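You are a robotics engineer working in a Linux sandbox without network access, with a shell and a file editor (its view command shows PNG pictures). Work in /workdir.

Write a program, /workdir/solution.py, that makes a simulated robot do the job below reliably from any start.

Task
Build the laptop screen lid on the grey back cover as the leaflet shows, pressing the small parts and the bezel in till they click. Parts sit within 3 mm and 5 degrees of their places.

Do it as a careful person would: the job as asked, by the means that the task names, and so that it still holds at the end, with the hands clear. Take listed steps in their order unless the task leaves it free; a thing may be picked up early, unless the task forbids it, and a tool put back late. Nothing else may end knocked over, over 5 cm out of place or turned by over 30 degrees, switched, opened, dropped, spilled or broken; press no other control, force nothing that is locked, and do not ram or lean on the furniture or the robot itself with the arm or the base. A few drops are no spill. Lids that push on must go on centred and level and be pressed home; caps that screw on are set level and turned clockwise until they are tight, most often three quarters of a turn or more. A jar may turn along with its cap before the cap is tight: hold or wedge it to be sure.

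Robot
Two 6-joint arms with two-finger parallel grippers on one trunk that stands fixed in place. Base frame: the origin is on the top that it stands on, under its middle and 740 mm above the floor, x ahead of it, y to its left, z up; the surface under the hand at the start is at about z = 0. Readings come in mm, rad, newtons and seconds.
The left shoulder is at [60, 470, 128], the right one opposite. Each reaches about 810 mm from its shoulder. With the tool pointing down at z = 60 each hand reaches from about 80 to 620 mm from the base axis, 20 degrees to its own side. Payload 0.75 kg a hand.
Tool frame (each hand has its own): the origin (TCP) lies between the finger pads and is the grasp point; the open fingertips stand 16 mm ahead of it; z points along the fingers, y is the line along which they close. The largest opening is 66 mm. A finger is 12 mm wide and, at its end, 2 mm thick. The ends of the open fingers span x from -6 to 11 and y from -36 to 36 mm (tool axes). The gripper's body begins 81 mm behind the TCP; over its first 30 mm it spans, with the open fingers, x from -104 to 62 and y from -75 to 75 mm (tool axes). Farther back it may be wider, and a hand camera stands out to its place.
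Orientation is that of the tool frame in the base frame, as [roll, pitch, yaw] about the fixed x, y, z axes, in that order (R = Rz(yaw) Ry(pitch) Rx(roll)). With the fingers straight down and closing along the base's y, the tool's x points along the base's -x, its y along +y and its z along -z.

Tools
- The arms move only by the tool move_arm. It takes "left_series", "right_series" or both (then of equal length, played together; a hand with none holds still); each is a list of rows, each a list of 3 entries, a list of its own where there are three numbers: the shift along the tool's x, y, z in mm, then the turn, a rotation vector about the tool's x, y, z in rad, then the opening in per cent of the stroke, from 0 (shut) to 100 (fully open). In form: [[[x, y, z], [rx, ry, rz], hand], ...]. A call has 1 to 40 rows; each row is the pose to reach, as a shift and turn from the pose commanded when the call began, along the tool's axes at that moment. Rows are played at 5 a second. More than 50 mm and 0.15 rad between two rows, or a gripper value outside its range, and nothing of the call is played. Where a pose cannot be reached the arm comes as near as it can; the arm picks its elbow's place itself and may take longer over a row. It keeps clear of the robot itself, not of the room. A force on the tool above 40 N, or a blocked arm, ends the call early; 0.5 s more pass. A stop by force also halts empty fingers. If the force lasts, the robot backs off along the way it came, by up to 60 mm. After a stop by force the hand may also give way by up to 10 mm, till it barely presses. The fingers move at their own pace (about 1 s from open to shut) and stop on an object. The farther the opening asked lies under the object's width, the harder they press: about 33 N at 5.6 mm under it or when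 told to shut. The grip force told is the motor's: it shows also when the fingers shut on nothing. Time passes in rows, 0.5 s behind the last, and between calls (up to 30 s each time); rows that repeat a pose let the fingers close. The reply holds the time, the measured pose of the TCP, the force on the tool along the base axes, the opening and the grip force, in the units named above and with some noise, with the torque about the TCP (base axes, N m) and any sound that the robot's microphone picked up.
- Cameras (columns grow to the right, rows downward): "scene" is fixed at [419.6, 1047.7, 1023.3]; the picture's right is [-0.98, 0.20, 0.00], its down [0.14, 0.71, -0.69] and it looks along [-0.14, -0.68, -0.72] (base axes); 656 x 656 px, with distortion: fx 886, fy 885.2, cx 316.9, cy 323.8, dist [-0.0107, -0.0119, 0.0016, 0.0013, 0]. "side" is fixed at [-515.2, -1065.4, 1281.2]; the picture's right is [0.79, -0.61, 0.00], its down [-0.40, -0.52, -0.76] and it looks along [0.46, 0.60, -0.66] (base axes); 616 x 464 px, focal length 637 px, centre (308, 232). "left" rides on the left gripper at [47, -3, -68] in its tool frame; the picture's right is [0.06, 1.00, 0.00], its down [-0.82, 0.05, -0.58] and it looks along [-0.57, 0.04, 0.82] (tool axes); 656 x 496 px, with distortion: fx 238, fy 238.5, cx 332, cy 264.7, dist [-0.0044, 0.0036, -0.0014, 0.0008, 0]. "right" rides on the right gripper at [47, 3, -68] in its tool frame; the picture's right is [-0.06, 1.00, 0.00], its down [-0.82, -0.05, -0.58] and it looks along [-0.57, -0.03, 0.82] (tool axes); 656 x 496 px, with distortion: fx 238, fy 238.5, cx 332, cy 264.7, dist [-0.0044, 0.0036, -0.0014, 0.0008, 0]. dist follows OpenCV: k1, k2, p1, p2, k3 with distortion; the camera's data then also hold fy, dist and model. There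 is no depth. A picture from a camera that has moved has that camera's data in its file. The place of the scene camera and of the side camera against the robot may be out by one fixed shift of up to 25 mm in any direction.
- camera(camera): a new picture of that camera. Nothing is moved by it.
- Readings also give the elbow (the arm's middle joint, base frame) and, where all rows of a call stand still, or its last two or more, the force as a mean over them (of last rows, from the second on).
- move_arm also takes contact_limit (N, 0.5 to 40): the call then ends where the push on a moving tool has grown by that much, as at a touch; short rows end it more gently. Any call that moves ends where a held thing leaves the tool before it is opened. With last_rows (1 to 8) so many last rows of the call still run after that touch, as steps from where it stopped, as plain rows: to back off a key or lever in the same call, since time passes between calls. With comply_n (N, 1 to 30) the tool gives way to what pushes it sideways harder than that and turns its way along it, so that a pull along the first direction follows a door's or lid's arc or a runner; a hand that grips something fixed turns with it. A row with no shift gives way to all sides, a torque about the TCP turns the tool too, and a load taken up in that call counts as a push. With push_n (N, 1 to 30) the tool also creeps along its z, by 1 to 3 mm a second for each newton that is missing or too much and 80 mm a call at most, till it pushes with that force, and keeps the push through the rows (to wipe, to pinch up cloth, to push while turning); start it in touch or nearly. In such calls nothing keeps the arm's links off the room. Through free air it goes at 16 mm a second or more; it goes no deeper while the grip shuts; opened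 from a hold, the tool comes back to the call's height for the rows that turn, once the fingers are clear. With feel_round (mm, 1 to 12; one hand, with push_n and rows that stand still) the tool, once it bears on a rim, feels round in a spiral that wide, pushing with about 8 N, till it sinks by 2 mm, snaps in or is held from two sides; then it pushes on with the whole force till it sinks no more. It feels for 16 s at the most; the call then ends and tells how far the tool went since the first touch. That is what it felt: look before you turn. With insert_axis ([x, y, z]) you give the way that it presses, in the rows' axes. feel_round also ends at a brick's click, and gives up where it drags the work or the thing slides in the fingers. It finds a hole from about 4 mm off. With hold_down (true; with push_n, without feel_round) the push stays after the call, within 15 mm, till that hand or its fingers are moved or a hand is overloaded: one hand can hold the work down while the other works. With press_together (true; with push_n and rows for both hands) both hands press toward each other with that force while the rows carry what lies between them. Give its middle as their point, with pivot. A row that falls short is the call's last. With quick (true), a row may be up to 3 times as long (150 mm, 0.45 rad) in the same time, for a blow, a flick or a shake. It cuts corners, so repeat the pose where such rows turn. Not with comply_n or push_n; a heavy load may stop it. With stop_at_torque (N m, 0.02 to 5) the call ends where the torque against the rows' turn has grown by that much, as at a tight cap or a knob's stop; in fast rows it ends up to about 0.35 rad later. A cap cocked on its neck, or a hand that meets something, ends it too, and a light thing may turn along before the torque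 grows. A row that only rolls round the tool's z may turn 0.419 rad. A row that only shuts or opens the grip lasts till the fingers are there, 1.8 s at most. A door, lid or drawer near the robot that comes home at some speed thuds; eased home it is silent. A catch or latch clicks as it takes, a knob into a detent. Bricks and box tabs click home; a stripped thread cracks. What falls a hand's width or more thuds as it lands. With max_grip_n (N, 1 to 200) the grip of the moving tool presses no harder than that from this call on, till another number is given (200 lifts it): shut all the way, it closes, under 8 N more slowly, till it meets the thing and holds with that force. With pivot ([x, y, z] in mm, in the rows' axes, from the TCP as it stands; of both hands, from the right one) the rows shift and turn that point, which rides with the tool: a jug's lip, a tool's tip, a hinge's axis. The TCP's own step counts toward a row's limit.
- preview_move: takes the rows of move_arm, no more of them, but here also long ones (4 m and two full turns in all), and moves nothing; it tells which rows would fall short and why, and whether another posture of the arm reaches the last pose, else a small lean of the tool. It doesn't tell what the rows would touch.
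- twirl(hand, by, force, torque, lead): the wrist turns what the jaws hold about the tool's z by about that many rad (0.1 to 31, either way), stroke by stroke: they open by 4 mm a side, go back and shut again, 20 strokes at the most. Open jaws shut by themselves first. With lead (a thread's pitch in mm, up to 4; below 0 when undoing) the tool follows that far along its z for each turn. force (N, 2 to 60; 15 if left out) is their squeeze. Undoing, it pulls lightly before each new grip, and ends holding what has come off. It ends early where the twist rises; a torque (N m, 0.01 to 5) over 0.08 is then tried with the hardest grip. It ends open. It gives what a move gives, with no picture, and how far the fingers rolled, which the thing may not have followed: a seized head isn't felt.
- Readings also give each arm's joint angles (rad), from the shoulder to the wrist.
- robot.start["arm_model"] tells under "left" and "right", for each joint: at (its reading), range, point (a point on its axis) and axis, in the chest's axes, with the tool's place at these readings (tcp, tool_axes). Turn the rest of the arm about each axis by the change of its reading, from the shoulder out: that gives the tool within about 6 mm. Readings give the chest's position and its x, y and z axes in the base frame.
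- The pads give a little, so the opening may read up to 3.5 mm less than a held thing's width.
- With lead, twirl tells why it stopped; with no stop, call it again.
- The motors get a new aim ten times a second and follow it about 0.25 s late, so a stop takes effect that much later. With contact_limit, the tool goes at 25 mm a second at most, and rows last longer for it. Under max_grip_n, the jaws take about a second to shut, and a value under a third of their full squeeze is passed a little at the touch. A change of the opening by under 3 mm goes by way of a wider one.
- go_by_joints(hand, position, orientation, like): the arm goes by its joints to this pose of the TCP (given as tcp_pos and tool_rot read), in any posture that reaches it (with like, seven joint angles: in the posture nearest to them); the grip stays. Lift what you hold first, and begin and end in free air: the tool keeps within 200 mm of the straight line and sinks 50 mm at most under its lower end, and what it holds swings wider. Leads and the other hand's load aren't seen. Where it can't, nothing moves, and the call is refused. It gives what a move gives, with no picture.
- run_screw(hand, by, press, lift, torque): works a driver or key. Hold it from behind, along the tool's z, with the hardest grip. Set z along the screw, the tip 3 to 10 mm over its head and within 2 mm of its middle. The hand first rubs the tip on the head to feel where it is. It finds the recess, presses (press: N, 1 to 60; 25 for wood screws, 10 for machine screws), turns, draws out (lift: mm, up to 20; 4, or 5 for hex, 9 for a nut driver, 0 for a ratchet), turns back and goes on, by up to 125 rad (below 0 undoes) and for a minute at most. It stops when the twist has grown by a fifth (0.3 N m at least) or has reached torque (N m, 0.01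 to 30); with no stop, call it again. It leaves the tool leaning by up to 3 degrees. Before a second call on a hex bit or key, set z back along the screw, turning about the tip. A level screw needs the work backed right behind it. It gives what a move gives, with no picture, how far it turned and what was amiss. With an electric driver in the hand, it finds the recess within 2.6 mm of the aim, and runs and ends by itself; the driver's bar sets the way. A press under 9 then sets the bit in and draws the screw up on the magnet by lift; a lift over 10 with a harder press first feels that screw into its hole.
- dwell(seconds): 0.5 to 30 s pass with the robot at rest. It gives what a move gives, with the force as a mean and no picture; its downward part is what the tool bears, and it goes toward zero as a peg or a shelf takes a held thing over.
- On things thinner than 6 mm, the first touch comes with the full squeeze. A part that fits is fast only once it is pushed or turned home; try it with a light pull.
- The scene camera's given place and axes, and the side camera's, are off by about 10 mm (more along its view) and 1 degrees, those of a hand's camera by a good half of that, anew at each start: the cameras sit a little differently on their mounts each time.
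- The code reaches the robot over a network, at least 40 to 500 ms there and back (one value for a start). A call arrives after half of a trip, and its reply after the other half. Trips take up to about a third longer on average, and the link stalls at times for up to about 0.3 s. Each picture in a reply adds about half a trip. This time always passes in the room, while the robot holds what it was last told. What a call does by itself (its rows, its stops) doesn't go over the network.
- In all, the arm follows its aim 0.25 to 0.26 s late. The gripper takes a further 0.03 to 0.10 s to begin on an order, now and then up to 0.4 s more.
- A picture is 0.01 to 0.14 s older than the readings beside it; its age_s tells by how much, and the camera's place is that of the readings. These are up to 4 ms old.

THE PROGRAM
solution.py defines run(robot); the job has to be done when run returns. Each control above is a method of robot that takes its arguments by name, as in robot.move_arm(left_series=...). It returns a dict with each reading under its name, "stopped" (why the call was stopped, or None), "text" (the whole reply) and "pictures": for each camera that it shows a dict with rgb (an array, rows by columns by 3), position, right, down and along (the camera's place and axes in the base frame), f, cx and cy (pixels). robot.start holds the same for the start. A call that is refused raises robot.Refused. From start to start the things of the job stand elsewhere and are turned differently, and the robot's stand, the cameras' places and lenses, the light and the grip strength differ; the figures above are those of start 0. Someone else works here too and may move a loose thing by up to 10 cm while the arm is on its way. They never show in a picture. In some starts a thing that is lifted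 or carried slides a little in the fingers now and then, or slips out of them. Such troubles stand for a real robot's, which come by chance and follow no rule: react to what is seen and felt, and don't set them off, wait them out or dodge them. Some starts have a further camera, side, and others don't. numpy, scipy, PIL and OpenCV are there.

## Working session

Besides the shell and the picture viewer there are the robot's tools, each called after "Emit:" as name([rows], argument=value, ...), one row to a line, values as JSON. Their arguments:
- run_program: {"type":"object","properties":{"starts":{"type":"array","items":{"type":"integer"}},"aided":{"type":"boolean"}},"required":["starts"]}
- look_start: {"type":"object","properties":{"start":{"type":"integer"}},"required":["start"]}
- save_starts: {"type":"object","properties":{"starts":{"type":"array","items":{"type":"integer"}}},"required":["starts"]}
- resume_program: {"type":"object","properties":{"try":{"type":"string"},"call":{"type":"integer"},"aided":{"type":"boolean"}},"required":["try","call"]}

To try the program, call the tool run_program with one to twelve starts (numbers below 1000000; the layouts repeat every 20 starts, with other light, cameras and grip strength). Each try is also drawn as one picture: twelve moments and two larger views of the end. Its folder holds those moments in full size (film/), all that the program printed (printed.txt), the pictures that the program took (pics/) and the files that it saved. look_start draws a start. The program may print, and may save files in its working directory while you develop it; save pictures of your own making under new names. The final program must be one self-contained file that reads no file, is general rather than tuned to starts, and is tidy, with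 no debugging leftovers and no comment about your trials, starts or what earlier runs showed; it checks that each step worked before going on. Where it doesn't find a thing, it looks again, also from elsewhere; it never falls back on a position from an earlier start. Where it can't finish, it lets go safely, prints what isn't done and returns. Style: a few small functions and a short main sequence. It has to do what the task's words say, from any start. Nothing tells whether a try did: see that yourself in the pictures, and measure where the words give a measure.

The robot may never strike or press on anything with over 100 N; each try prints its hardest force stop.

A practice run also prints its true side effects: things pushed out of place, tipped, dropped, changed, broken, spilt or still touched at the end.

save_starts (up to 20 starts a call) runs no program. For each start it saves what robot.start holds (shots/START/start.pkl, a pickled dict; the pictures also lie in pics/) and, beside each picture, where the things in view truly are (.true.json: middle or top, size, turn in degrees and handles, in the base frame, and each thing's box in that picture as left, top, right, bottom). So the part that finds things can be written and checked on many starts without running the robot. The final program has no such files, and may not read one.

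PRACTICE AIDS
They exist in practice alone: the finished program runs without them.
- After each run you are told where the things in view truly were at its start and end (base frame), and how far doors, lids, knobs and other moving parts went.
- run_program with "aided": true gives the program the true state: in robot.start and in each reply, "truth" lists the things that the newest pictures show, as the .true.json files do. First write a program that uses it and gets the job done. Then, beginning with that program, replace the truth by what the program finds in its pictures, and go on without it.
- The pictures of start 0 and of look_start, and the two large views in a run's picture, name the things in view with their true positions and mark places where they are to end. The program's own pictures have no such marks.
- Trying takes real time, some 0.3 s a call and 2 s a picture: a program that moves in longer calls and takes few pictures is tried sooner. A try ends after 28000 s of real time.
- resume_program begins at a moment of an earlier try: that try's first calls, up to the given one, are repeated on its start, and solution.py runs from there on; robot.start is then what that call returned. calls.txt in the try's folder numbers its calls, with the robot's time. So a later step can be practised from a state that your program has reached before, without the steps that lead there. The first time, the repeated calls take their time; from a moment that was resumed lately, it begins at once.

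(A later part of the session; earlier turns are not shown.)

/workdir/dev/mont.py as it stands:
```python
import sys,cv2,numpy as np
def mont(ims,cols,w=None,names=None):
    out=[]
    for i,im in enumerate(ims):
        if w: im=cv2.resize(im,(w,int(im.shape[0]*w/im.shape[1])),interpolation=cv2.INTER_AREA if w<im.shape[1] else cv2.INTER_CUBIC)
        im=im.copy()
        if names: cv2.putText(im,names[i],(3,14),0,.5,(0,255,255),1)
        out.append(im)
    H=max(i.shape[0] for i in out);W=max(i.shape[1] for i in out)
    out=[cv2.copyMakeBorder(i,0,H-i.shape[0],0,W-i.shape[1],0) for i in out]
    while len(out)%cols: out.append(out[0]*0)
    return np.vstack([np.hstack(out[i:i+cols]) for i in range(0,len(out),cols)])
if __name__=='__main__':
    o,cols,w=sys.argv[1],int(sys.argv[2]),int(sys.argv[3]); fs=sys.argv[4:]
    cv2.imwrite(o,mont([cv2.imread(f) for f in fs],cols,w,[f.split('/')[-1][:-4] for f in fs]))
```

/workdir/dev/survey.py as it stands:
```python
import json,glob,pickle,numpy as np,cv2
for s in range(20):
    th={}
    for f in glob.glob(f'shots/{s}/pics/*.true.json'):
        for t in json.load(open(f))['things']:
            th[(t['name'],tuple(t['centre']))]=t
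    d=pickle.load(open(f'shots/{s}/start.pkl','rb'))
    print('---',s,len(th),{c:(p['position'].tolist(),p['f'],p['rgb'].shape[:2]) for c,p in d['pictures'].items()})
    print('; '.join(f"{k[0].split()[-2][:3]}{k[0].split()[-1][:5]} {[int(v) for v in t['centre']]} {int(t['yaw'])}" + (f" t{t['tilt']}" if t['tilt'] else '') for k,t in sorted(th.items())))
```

View /workdir/view/a.png

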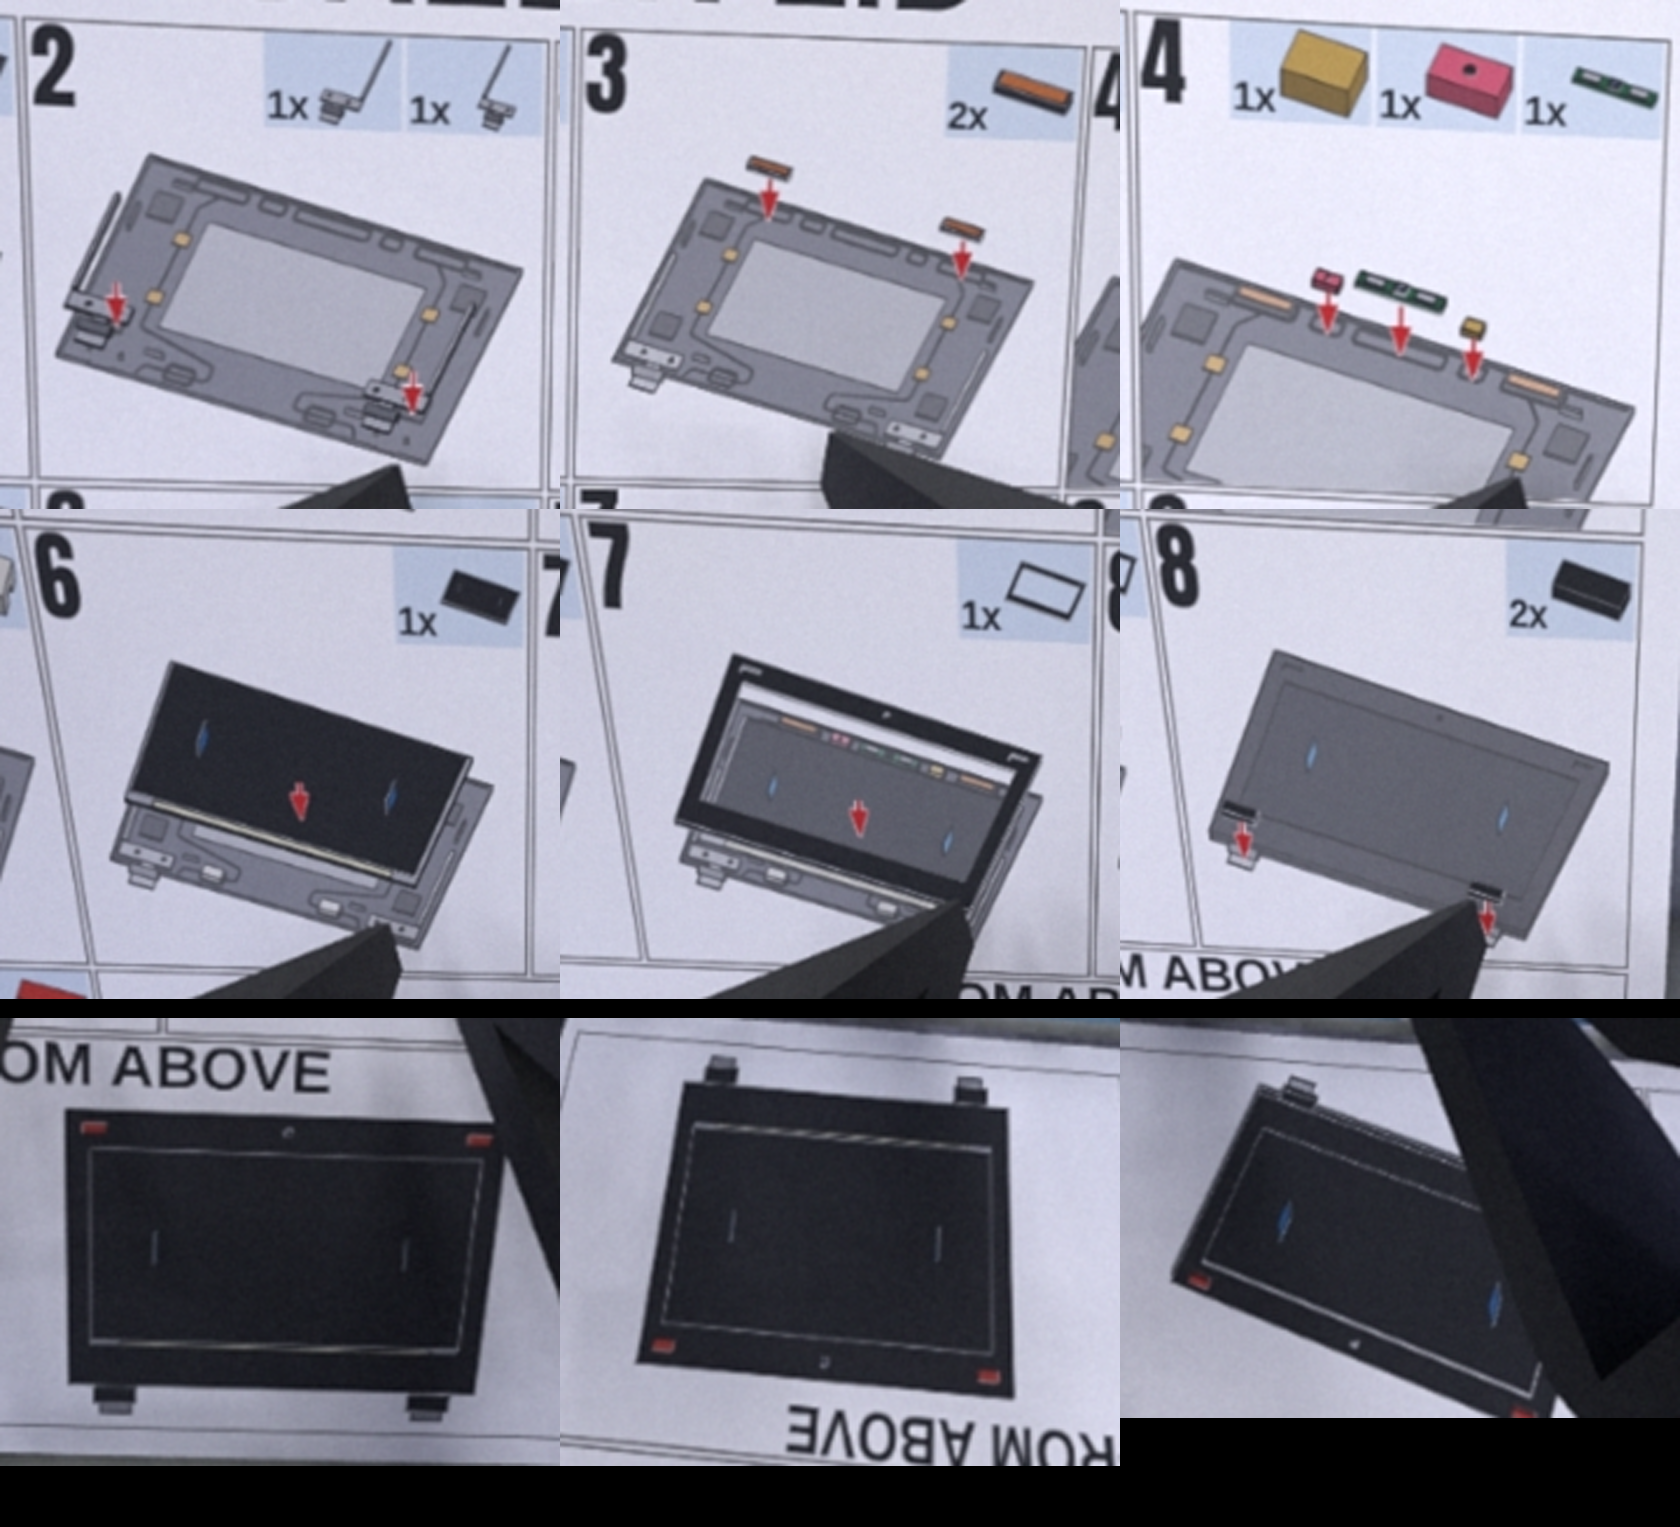

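View /workdir/view/b.png

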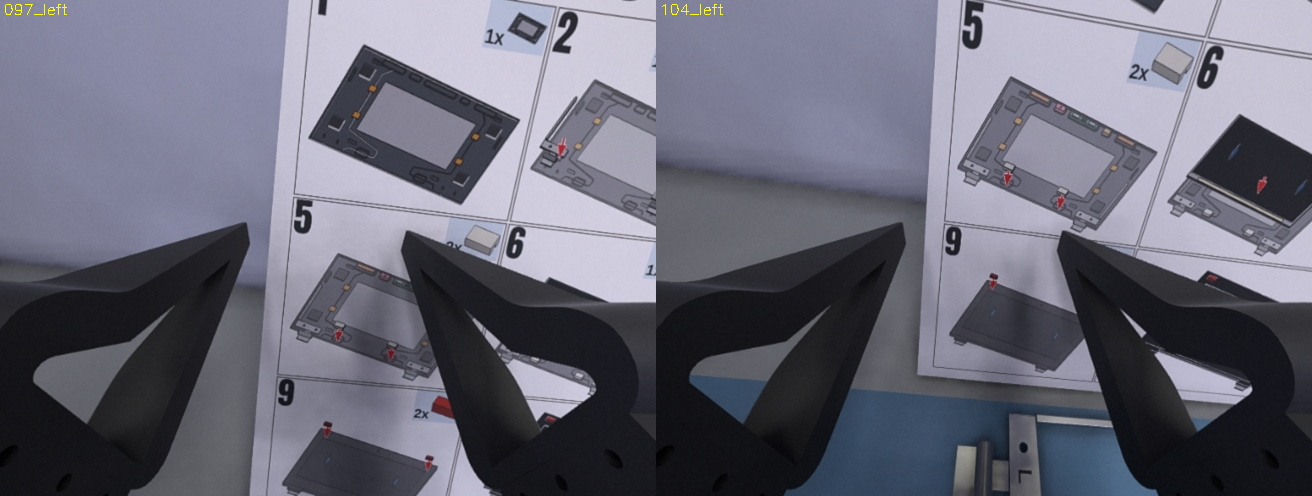

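```bash
cd /workdir
python3 dev/mont.py view/b.png 2 900 runs/004_start5/pics/{005_right,022_right,064_left,071_left}.png
```

```text
(no output)
```

View /workdir/view/b.png

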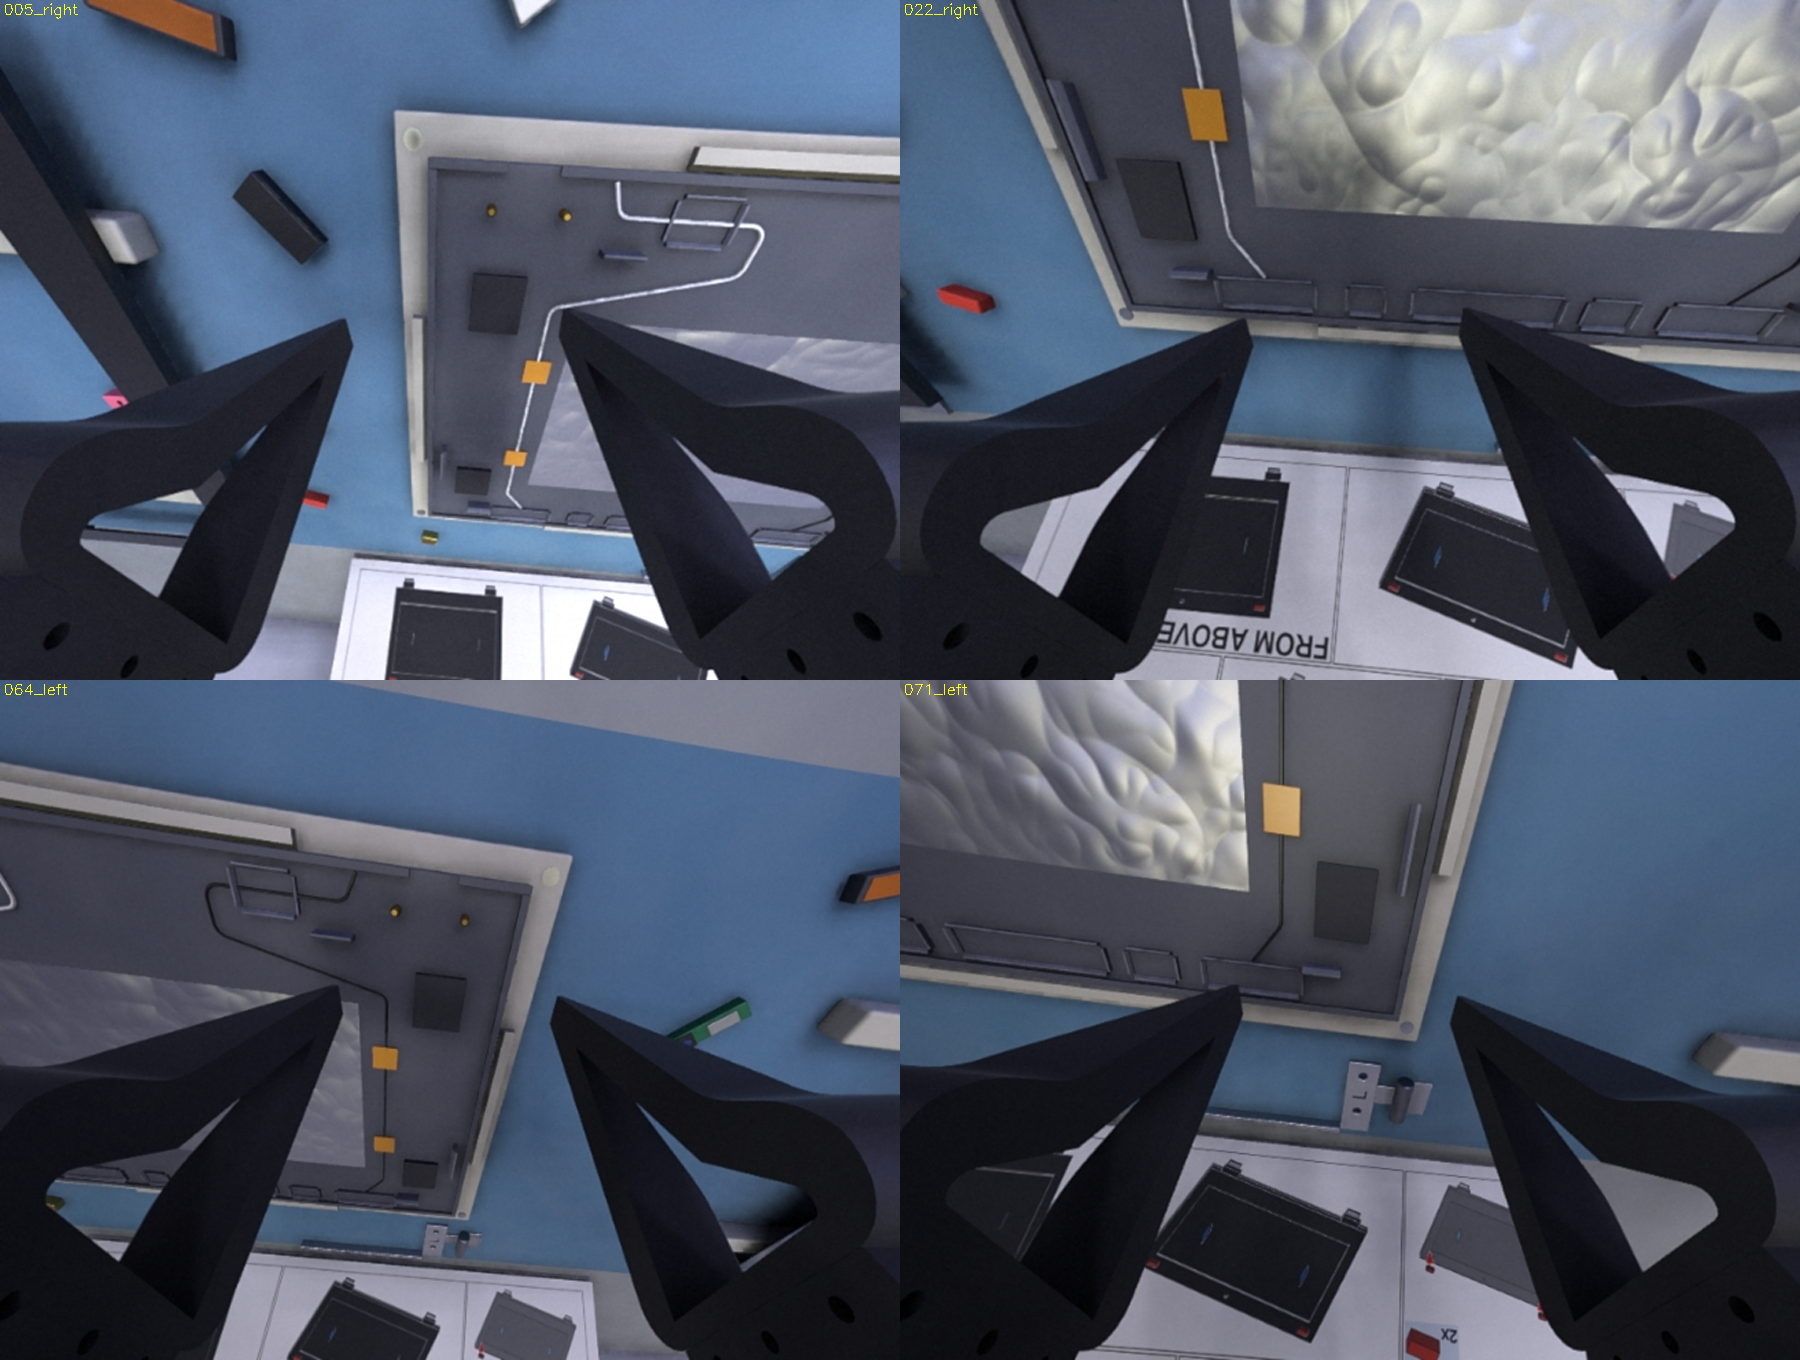

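```bash
cd /workdir; python3 - <<'E'
import pickle,numpy as np
from scipy.spatial.transform import Rotation as Rot
np.set_printoptions(suppress=True,precision=3,linewidth=200)
def fk(m,q):
    R=np.eye(3);t=np.zeros(3);P=[];A=[]
    for i in range(7):
        a=np.array(m['axis'][i]);p=np.array(m['point'][i])
        P.append(R@p+t);A.append(R@a)
        r=Rot.from_rotvec(a*(q[i]-m['at'][i])).as_matrix()
        t=R@(p-r@p)+t;R=R@r
    return R@m['tcp']+t+[0,0,128],R@np.array(m['tool_axes']).T,np.array(P),np.array(A)
for s in (0,7,13):
  d=pickle.load(open(f'shots/{s}/start.pkl','rb'))
  print(d['chest position'],d['chest axes'],{c:(p['f'],p.get('fy'),p['cx'],p['cy'],p.get('dist')) for c,p in d['pictures'].items() if c in('left','right')})
  for side in ('left','right'):
    m=d['arm_model'][side]
    p,R,P,A=fk(m,np.zeros(7))
    if s==0: print(p,R,P,A,sep='\n')
    else: print(p,P[0])
    Rt=Rot.from_euler('xyz',d[side+'_tool_rot']).as_matrix();c=d['pictures'][side]
    print('cam',Rt.T@(c['position']-d[side+'_tcp_pos']),Rt.T@c['right'],Rt.T@c['along'])
print(fk(m,[0.543, -0.346, 0.0, 2.32, -1.902, 0.564, -1.07])[0],[453.8, -349.9, 277.8])
print(fk(m,[0.29, -0.344, 0.0, 1.859, -0.002, 1.646, 0.286])[0],[300.1, -398.7, 247.6])
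E
```

```text
[0.1, 0.0, 127.8] [[1.0, 0.0, 0.0], [0.0, 1.0, 0.0], [0.0, 0.0, 1.0]] {'right': (238.0, 238.5, 332.0, 264.7, array([-0.004,  0.004, -0.001,  0.001,  0.   ])), 'left': (238.0, 238.5, 332.0, 264.7, array([-0.004,  0.004, -0.001,  0.001,  0.   ]))}
[119.492 470.055 927.805]
[[ 1.     0.001 -0.001]
 [-0.001  1.    -0.   ]
 [ 0.001 -0.     1.   ]]
[[ 60.    470.    -48.   ]
 [ 60.    470.      0.   ]
 [ 60.    470.      0.   ]
 [119.549 470.009 300.02 ]
 [119.532 470.016 499.998]
 [119.531 470.026 600.058]
 [119.538 470.007 704.782]]
[[ 0.  0. -1.]
 [-0.  1.  0.]
 [ 0.  0.  0.]
 [-0.  1.  0.]
 [-0. -0. -1.]
 [-0.  1. -0.]
 [-0.  0. -1.]]
cam [ 46.647  -2.583 -68.802] [ 0.061  0.998 -0.001] [-0.574  0.036  0.818]
[ 119.479 -470.005  927.842]
[[ 1.    -0.001 -0.001]
 [ 0.001  1.     0.   ]
 [ 0.001 -0.     1.   ]]
[[  60.    -470.     -48.   ]
 [  60.    -470.       0.   ]
 [  60.    -470.       0.   ]
 [ 119.541 -470.039  300.04 ]
 [ 119.557 -469.978  500.048]
 [ 119.517 -469.987  600.086]
 [ 119.583 -469.98   704.917]]
[[ 0.  0.  1.]
 [ 0.  1.  0.]
 [ 0.  0.  0.]
 [ 0.  1.  0.]
 [-0.  0.  1.]
 [ 0.  1. -0.]
 [-0.  0.  1.]]
cam [ 46.872   2.389 -68.511] [-0.06   0.998 -0.001] [-0.574 -0.034  0.818]
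[0.1, 0.1, 128.0] [[1.0, 0.0004, 0.0], [-0.0004, 1.0, 0.0], [0.0, 0.0, 1.0]] {'right': (238.0, 238.5, 332.0, 264.7, array([-0.004,  0.004, -0.001,  0.001,  0.   ])), 'left': (238.0, 238.5, 332.0, 264.7, array([-0.004,  0.004, -0.001,  0.001,  0.   ]))}
[119.432 470.029 927.754] [ 60. 470. -48.]
cam [ 47.635  -2.59  -68.948] [0.058 0.998 0.002] [-0.574  0.032  0.818]
[ 119.527 -469.971  927.748] [  60. -470.  -48.]
cam [ 46.131   2.796 -68.721] [-0.061  0.998  0.001] [-0.573 -0.036  0.818]
[0.1, -0.1, 128.0] [[1.0, 0.0004, 0.0], [-0.0004, 1.0, 0.0], [0.0, 0.0, 1.0]] {'right': (238.0, 238.5, 332.0, 264.7, array([-0.004,  0.004, -0.001,  0.001,  0.   ])), 'left': (238.0, 238.5, 332.0, 264.7, array([-0.004,  0.004, -0.001,  0.001,  0.   ]))}
[119.424 469.966 927.783] [ 60. 470. -48.]
cam [ 47.343  -3.35  -69.223] [0.06  0.998 0.   ] [-0.574  0.034  0.818]
[ 119.339 -470.038  927.718] [  60. -470.  -48.]
cam [ 46.899   3.987 -68.713] [-0.06   0.998 -0.001] [-0.574 -0.034  0.818]
[ 453.848 -350.053  278.315] [453.8, -349.9, 277.8]
[ 300.314 -398.79   247.605] [300.1, -398.7, 247.6]
```

```bash
cd /workdir; df -h . | tail -1; cat > dev/base1.py <<'E'
import numpy as np, pickle, cv2
from scipy.spatial.transform import Rotation as Rot
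np.set_printoptions(suppress=True,precision=2,linewidth=200)
DOWN = np.diag([-1.,1,-1])
def rot(v): return Rot.from_rotvec(v).as_matrix()
def rz(a): return rot([0,0,a])
def ry(a): return rot([0,a,0])
def rx(a): return rot([a,0,0])
def pose(p=(0,0,0),R=np.eye(3)):
    T=np.eye(4);T[:3,:3]=R;T[:3,3]=p;return T
inv=np.linalg.inv
L1=np.hypot(59.55,300);DEL=np.arctan2(59.55,300)
SH={'left':np.array([60,470,128.]),'right':np.array([60,-470,128.])}
def fk(side,q):
    A=rz(q[0])@ry(q[1]);B=A@ry(q[2]);R=B@rz(q[3])@ry(q[4])@rz(q[5])
    return pose(SH[side]+A@[59.55,0,300]+B@[0,0,300]+R[:,2]*199.75,R)
def ik(side,T):
    w=T[:3,3]-199.75*T[:3,2]-SH[side];r=np.hypot(w[0],w[1]);D=np.hypot(r,w[2])
    if D>604: return None
    q0=np.arctan2(w[1],w[0]);ph=np.arctan2(r,w[2])
    q1=ph-np.arccos((L1*L1+D*D-9e4)/(2*L1*D))-DEL;fa=ph+np.arccos((9e4+D*D-L1*L1)/(600*D))
    M=(rz(q0)@ry(fa)).T@T[:3,:3]
    return np.array([q0,q1,fa-q1,np.arctan2(M[1,2],M[0,2]),np.arccos(M[2,2]),np.arctan2(M[2,1],-M[2,0])])
def ori(yaw=0,pitch=0,roll=0):
    return rz(np.radians(yaw))@ry(np.radians(pitch))@rx(np.radians(roll))@DOWN
LOG=[]
class Arm:
    def __init__(s, robot, side):
        s.r=robot; s.side=side; s.read(robot.start); s.open=100; s.C=s.T.copy(); s.tag=''
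    def read(s,o):
        s.o=o; s.T=pose(o[s.side+'_tcp_pos'],Rot.from_euler('xyz',o[s.side+'_tool_rot']).as_matrix())
    def sync(s,T):
        s.read(s.r.go_by_joints(hand=s.side,position=list(T[:3,3]),orientation=list(Rot.from_matrix(T[:3,:3]).as_euler('xyz')),like=s.o[s.side+'_joint angles'])); s.C=T
    def play(s,Ts,**kw):
        rows=[]
        for T in Ts:
            D=inv(s.C)@T; rows.append([list(D[:3,3]),list(Rot.from_matrix(D[:3,:3]).as_rotvec()),s.open])
        o=s.r.move_arm(**{s.side+'_series':rows},**kw); s.read(o); s.C=Ts[-1]
        if o['stopped']: print(s.side,o['stopped']); s.C=s.T.copy()
        LOG.append(dict(kind='move',tag=s.tag,side=s.side,C=s.C,T=s.T,o={k:v for k,v in o.items() if k!='pictures'}))
        return o
    def go(s,T,open=None,hold=2,**kw):
        if open is not None: s.open=open
        a=ik(s.side,s.C);b=ik(s.side,T)
        for n in range(1,38):
            Ts=[fk(s.side,a+(b-a)*k/n) for k in range(n+1)]
            if all(np.linalg.norm((A-B)[:3,3])<45 and Rot.from_matrix((inv(A)@B)[:3,:3]).magnitude()<.145 for A,B in zip(Ts,Ts[1:])): break
        else:
            s.go(fk(s.side,(a+b)/2),hold=0); return s.go(T,hold=hold,**kw)
        return s.play(Ts[1:]+[T]*hold,**kw)
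    def pic(s):
        o=s.r.camera(camera=s.side); p=dict(o['pictures'][s.side]); p['png']=cv2.imencode('.png',p.pop('rgb'))[1]
        LOG.append(dict(kind='pic',tag=s.tag,side=s.side,C=s.C,T=s.T,pic=p,o={k:v for k,v in s.o.items() if k!='pictures'},truth=o.get('truth')))
        return o
def ok(side,T):
    q=ik(side,T); return q is not None and abs(q[5])<2.95 and q[4]<2.15 and q[2]>.45
def save(): pickle.dump(LOG,open('log.pkl','wb'))
E
cat dev/base1.py > solution.py; cat >> solution.py <<'E'
def run(robot):
    rng=np.random.default_rng(1)
    L=Arm(robot,'left'); R=Arm(robot,'right')
    tr=robot.start['truth']; c=np.array([t for t in tr if 'cover' in t['name']][0]['centre'])
    home={'left':pose([300,330,180],ori()),'right':pose([300,-330,180],ori())}
    for A in (L,R): A.sync(home[A.side]); print(A.T[:3,3],Rot.from_matrix(A.T[:3,:3]@A.C[:3,:3].T).as_rotvec()*57.3)
    print(robot.preview_move(left_series=[[[0,0,10],[0,0,0],100],[[0,0,900],[0,0,0],100]])['text'])
    for A in (L,R):
        A.tag='fingers'; sg=1 if A is L else -1
        for op in (100,70,40,20,0):
            A.go(pose([230,sg*230,120],ori(0,40)),open=op,hold=5); o=A.pic()
        print(o.keys())
        A.open=100; A.tag='cover'; Ts=[]
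        while len(Ts)<30:
            aim=c+[rng.uniform(-100,100),rng.uniform(-100,150)*sg,0]; Rm=ori(rng.uniform(-180,180),rng.choice([0,0,15,30]),rng.uniform(-8,8))
            d=rng.uniform(130,260); cam=aim-Rm@[-.574,0,.818]*d; T=pose(cam-Rm@[47,0,-68],Rm)
            pts=np.array([[x,y,z,1] for x in(-130,70) for y in(-75,75) for z in(-81,-150)]+[[0,0,16,1]])@T.T
            if ok(A.side,T) and T[2,3]>60 and (pts[:,0]-c[0]-170<pts[:,2]*.72).all() and pts[:,2].min()>45 and pts[:,0].min()>80: Ts.append(T)
        Ts.sort(key=lambda T:ik(A.side,T)[5])
        A.go(pose(home[A.side][:3,3],Ts[0][:3,:3])) if ok(A.side,pose(home[A.side][:3,3],Ts[0][:3,:3])) else 0
        for T in Ts: A.go(T); A.pic()
        T0=pose(c+[-40,sg*80,70],ori()); A.go(pose(c+[-40,sg*120,150],Ts[-1][:3,:3]));A.go(T0); q0=ik(A.side,T0)
        for j in range(6):
            A.tag=f'j{j}'
            for k in (1,2,3,4,5,4,3,2,1,0,-1,-2,-3,-4,-5,-3,-1,0):
                q=q0.copy(); q[j]+=k*(.006 if j<3 else .015); A.play([fk(A.side,q)]*2)
                if A is R: A.pic()
        A.go(home[A.side])
    save()
E
```

```text
/dev/vda        252G  1.5G   80G   2% /
```

Emit:
run_program(starts=[5], aided=true)

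```text
start 5: the program ran to its end; ended at 411 s after 475 calls; force stops 0; side effects: none; picture: runs/005_start5/film.png
truly, at the start (base frame, mm): new display panel middle [360.0, 388.0, 22.0], turned 171.0 degrees; left lid hinge middle [468.0, 51.0, 5.0], turned -180.0 degrees; hinge cap middle [134.0, 17.0, 4.0], turned 146.0 degrees; copper aerial middle [192.0, 222.0, 3.0], turned -72.0 degrees; white wire clip middle [170.0, -171.0, 3.0], turned 33.0 degrees; right lid hinge middle [523.0, -368.0, 5.0], turned -97.0 degrees; hinge cap middle [233.0, -249.0, 4.0], turned 41.0 degrees; copper aerial middle [182.0, -270.0, 3.0], turned 77.0 degrees; white wire clip middle [351.0, -264.0, 3.0], turned 142.0 degrees; green webcam board middle [263.0, 179.0, 3.0], turned -43.0 degrees; pink microphone middle [335.0, -365.0, 3.0], turned -87.0 degrees; gold lid catch middle [460.0, -194.0, 3.0], turned 77.0 degrees; new black bezel middle [328.0, -415.0, 17.0], turned 0.0 degrees; red bumper middle [86.0, -17.0, 4.0], turned -33.0 degrees; red bumper middle [419.0, -274.0, 4.0], turned 73.0 degrees; grey back cover middle [313.0, -50.0, 11.0], turned -90.0 degrees
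truly, at the end (base frame, mm): new display panel middle [360.0, 388.0, 22.0], turned 171.0 degrees; left lid hinge middle [468.0, 51.0, 5.0], turned -180.0 degrees; hinge cap middle [134.0, 17.0, 4.0], turned 146.0 degrees; copper aerial middle [192.0, 222.0, 3.0], turned -72.0 degrees; white wire clip middle [170.0, -171.0, 3.0], turned 33.0 degrees; right lid hinge middle [523.0, -368.0, 5.0], turned -97.0 degrees; hinge cap middle [233.0, -249.0, 4.0], turned 41.0 degrees; copper aerial middle [182.0, -270.0, 3.0], turned 77.0 degrees; white wire clip middle [351.0, -264.0, 3.0], turned 142.0 degrees; green webcam board middle [263.0, 179.0, 3.0], turned -43.0 degrees; pink microphone middle [335.0, -365.0, 3.0], turned -87.0 degrees; gold lid catch middle [460.0, -194.0, 3.0], turned 77.0 degrees; new black bezel middle [328.0, -415.0, 17.0], turned 0.0 degrees; red bumper middle [86.0, -17.0, 4.0], turned -33.0 degrees; red bumper middle [419.0, -274.0, 4.0], turned 73.0 degrees; grey back cover middle [313.0, -50.0, 11.0], turned -90.0 degrees
[299.5 328.5 175.1] [ 0.72  1.09 -0.21]
[ 299.6 -329.4  174.4] [-0.61  1.2   0.03]
left hand would fall short: row 2 (row 2: joint 2 at its end (1 is at the shoulder); short by 397.0 mm and 0.0 rad; no clear posture reaches the last pose from here)
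dict_keys(['stopped', 'text', 'taken', 'truth', 'pictures'])
dict_keys(['stopped', 'text', 'taken', 'truth', 'pictures'])
```

```bash
cd /workdir; ls -la runs/005*; head -c 1500 runs/005*/printed.txt
```

```text
total 77516
drwxr-xr-x 4 agent agent     4096 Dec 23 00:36 .
drwxr-xr-x 6 agent agent     4096 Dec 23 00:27 ..
-rw-r--r-- 1 agent agent     9429 Jan  1  1970 calls.txt
drwxr-xr-x 2 agent agent     4096 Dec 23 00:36 film
-rw-r--r-- 1 agent agent  1035583 Jan  1  1970 film.png
-rw-r--r-- 1 agent agent 78278682 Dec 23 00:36 log.pkl
drwxr-xr-x 2 agent agent    20480 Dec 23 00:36 pics
-rw-r--r-- 1 agent agent      371 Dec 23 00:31 printed.txt
-rw-r--r-- 1 agent agent     4856 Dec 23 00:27 solution.py
[299.5 328.5 175.1] [ 0.72  1.09 -0.21]
[ 299.6 -329.4  174.4] [-0.61  1.2   0.03]
left hand would fall short: row 2 (row 2: joint 2 at its end (1 is at the shoulder); short by 397.0 mm and 0.0 rad; no clear posture reaches the last pose from here)
dict_keys(['stopped', 'text', 'taken', 'truth', 'pictures'])
dict_keys(['stopped', 'text', 'taken', 'truth', 'pictures'])
```

```bash
cd /workdir; python3 -c "import matplotlib; print(matplotlib.__version__)"; python3 -c "import sklearn" ; python3 -c "import torch"; python3 -c "import numba"; which gcc; cat > dev/a1.py <<'E'
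import sys; sys.path.insert(0,'dev')
from base1 import *
from mont import mont
L=pickle.load(open('runs/005_start5/log.pkl','rb'))
np.set_printoptions(precision=1)
for side in ('left','right'):
  for j in range(6):
    m=[e for e in L if e['kind']=='move' and e['tag']==f'j{j}' and e['side']==side][:18]
    qc=np.array([ik(side,e['C']) for e in m]);qm=np.array([ik(side,e['T']) for e in m])
    if side=='left' and j in(0,3): print('cmd ',(qc[:,j]-qc[-1,j])*1e3)
    print(side[0],j,(qm[:,j]-qc[-1,j])*1e3)
m=[e for e in L if e['kind']=='move' and e['tag']=='cover' and e['side']=='left']
qc=np.array([ik('left',e['C']) for e in m]);qm=np.array([ik('left',e['T']) for e in m])
for i in range(1,16): print((qc[i]-qc[i-1])*10,(qc[i]-qm[i])*1e3,m[i]['o']['left_mean force'])
ims=[cv2.imdecode(e['pic']['png'],1)[:,:,::-1] for e in L if e['kind']=='pic' and e['tag']=='fingers']
cv2.imwrite('view/a.png',mont([ims[i] for i in (0,3,4,9)],2,656))
E
python3 dev/a1.py
```

```text
cmd  [  6.  12.  18.  24.  30.  24.  18.  12.   6.   0.  -6. -12. -18. -24. -30. -18.  -6.   0.]
l 0 [  3.9   4.6   9.8  20.   22.4  22.4  22.1  18.2  11.3   3.1  -0.8  -4.6 -12.9 -15.8 -25.2 -22.5  -8.2  -4.9]
l 1 [15.3 20.7 32.  31.9 37.4 39.1 39.5 38.6 38.5 34.  27.6 18.9 14.8  6.8  0.6  1.7  2.3  8.9]
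l 2 [10.9 21.6 19.3 24.4 37.8 35.7 31.1 29.1 20.4 18.8 12.7 10.4 -0.1 -2.2 -7.6 -8.4  1.4  4.4]
cmd  [ 15.  30.  45.  60.  75.  60.  45.  30.  15.   0. -15. -30. -45. -60. -75. -45. -15.   0.]
l 3 [ 12.2  28.5  39.2  53.7  70.   58.3  47.1  34.1  22.9   0.9  -9.8 -33.6 -43.4 -54.3 -73.4 -50.6 -18.8   0.9]
l 4 [ 13.6  22.9  43.6  59.5  71.9  60.2  52.8  33.3  12.9   0.4  -7.8 -29.9 -43.3 -54.9 -74.8 -47.4 -18.1  -8.6]
l 5 [  9.2  26.3  46.7  54.8  72.3  71.6  46.8  31.1  22.3   6.9  -2.4 -27.3 -35.3 -53.2 -64.  -53.  -22.  -10.4]
r 0 [  1.    5.7  13.8  21.7  21.3  21.4  21.5  15.9   8.3   5.6  -3.6  -8.1  -8.1 -17.6 -23.5 -23.4  -9.6  -5.5]
r 1 [13.9 15.3 24.7 24.2 33.1 33.8 34.2 34.7 33.1 20.3 20.   9.   9.5  1.6 -6.  -6.4 -1.7  3.7]
r 2 [10.8 14.  23.9 26.8 39.5 39.  35.7 31.1 21.4 19.2  9.4  9.4 -2.3 -3.4 -7.4 -5.6  6.  12.2]
r 3 [ 13.5  28.9  39.8  60.7  69.8  65.4  47.5  28.9  18.4   8.7 -12.9 -21.1 -38.4 -56.4 -65.7 -46.  -18.2  -5.7]
r 4 [  5.8  22.2  43.5  53.6  72.7  58.3  44.4  30.8  16.4   0.3 -16.8 -24.  -40.8 -56.6 -74.2 -54.9 -20.   -6.7]
r 5 [ 10.5  24.   44.6  60.6  66.3  61.9  42.3  33.4  20.9   9.   -5.2 -24.8 -39.5 -60.4 -73.3 -51.9 -22.   -4.1]
[ -9.8   7.1  -6.6   2.9  -4.6 -10.1] [  3.5   1.1 -20.3  -4.  -10.8  -0.1] [-1.93, 3.87, -0.27]
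[ 0.6 -0.2  1.5 -2.9  0.7  6.4] [  7.7 -17.6  -7.3  -6.4   3.   10.6] [1.12, -3.09, -0.45]
[ 0.9  3.  -6.1  5.5  5.8  1. ] [  3.1 -10.5 -19.8   7.2   7.2   5.7] [-3.0, 4.67, -1.02]
[-0.2 -0.4  0.2 -4.9 -2.1  1. ] [ -2.1 -35.8  -4.2  -4.7  -1.6   0.8] [4.01, -6.57, -0.03]
[-1.3 -1.4  2.4  4.7  1.8  0.1] [ -5.9 -31.3  -3.2  -1.9   0.1   0.4] [2.45, -4.94, -0.11]
[ 0.7 -1.2  2.4 -2.9 -1.5  0.5] [  6.1 -30.1   4.6  -6.4  -7.1  11.1] [1.95, -4.74, -0.21]
[-1.3  1.4 -2.3  3.   1.   0. ] [ -1.3 -12.9  -8.    2.9  -3.7   4.6] [-1.49, 4.58, -0.45]
[ 1.   1.4 -2.6  0.4 -0.4  0.9] [  4.6 -15.6  -5.4   2.2  -7.7   8.5] [-2.6, 4.82, -0.22]
[ 1.6 -2.3  5.1 -3.2 -2.   0.3] [  9.5 -24.5 -11.1  -5.8   5.2  10.7] [2.76, -3.6, -1.03]
[-1.4  2.7 -7.2  3.   4.3  0.2] [ -3.   -9.7 -17.5   4.3  -0.2   6.8] [-2.84, 5.54, -0.83]
[ 1.3 -5.3  9.9 -6.  -5.2  2.7] [  4.5 -29.3   3.   -7.5  -0.6   4.1] [1.86, -2.95, -0.42]
[-1.1  0.3 -1.6  3.   2.7  3.7] [ -8.1  -2.8 -17.4   0.9   3.8   4. ] [-2.16, 3.54, -0.84]
[-0.8  1.9 -2.1  2.6 -0.1  7.1] [ -6.8  -6.5 -18.4  -0.7  -0.3   2.6] [-1.52, 4.09, -0.33]
[-0.6  2.2 -3.9 -0.2  1.8  3.6] [ -3.  -12.4 -19.2  -5.3   5.8   9.7] [-1.92, 5.01, -0.51]
[-0.   1.3 -0.6  0.7  2.   3.2] [ -2.4 -11.9 -13.8   0.9   5.7   5.2] [-2.21, 5.95, -0.46]Traceback (most recent call last):
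  File "<string>", line 1, in <module>
    import matplotlib; print(matplotlib.__version__)
    ^^^^^^^^^^^^^^^^^
ModuleNotFoundError: No module named 'matplotlib'
Traceback (most recent call last):
  File "<string>", line 1, in <module>
    import sklearn
ModuleNotFoundError: No module named 'sklearn'
Traceback (most recent call last):
  File "<string>", line 1, in <module>
    import torch
ModuleNotFoundError: No module named 'torch'
Traceback (most recent call last):
  File "<string>", line 1, in <module>
    import numba
ModuleNotFoundError: No module named 'numba'
which: no gcc in (/usr/local/sbin:/usr/local/bin:/usr/sbin:/usr/bin:/sbin:/bin)
```

View /workdir/view/a.png

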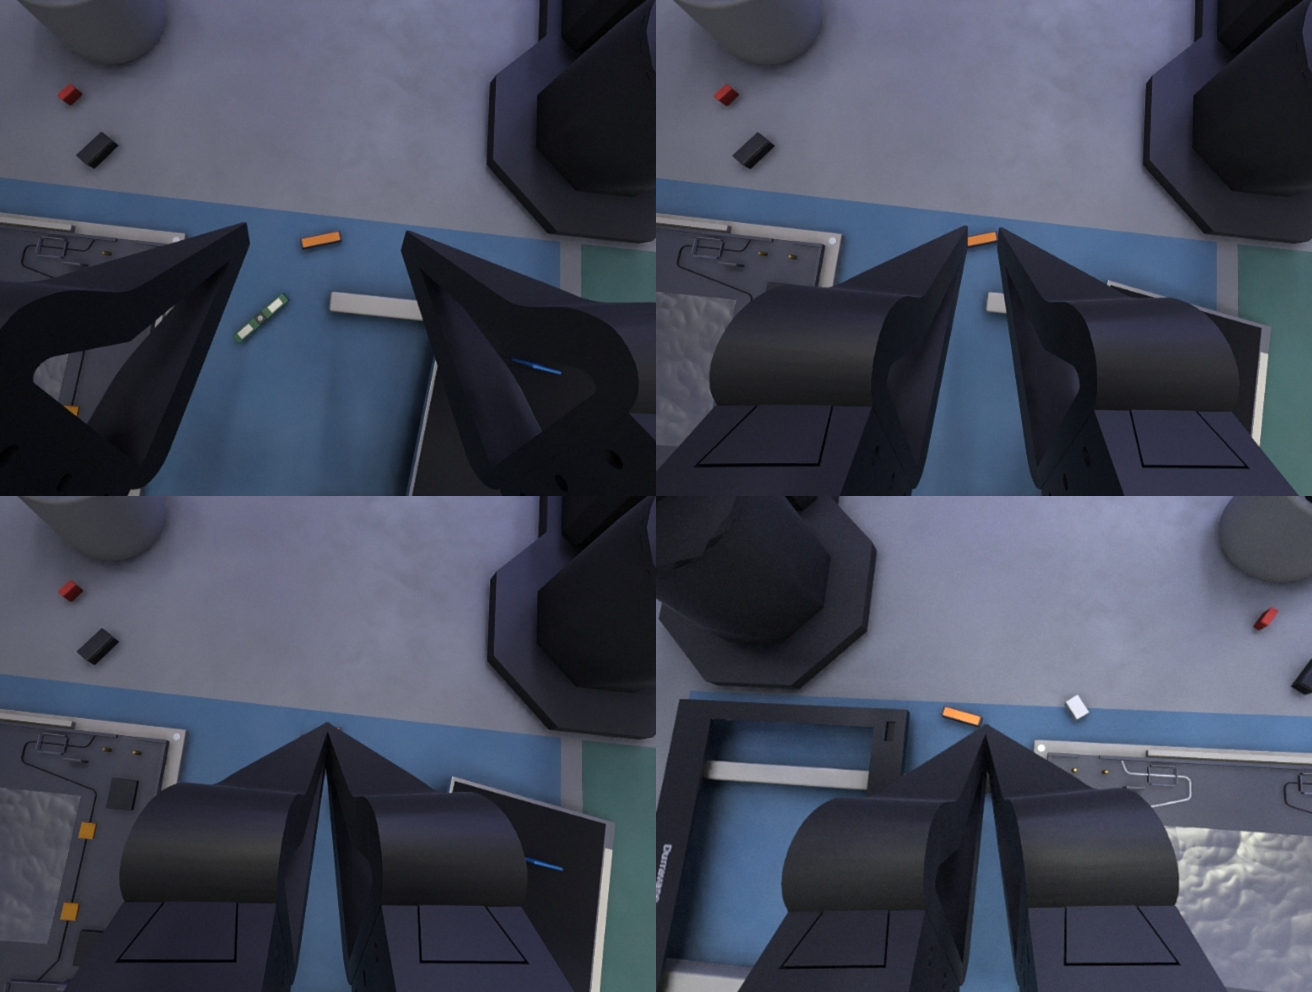

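```bash
cd /workdir; cat dev/base1.py > solution.py; cat >> solution.py <<'E'
def run(robot):
    np.set_printoptions(precision=1,linewidth=250)
    A=Arm(robot,'right'); T0=pose([350,-120,80],ori()); A.sync(T0); q0=ik('right',T0)
    def series(name,Ts,rep=2,base=None):
        Q=[];P=[]
        for T in Ts: A.play([T]*rep); Q.append(ik('right',A.T)-q0); P.append(A.T[:3,3]-T0[:3,3])
        print(name); return np.array(Q).T*1e3,np.array(P).T
    Q,P=series('still',[T0]*8); print(P)
    for j in (0,1,2,4):
        e=np.eye(6)[j]
        Q,P=series(f'j{j}',[fk('right',q0+e*k*.001) for k in range(1,36)]); print(Q[j]); print('others std',Q.std(1))
        A.play([T0]*2)
    for j in (0,1,2):
        e=np.eye(3)[j]
        Q,P=series(f'x{j}',[pose(T0[:3,3]+e*k*.5,ori()) for k in range(1,36)]); print(P)
        A.play([T0]*2)
    Q,P=series('repeat',[T0,pose(T0[:3,3]+[0,0,30],ori())]*8,3); print(P[:,::2]);print(P[:,1::2])
E
```

```text
(no output)
```

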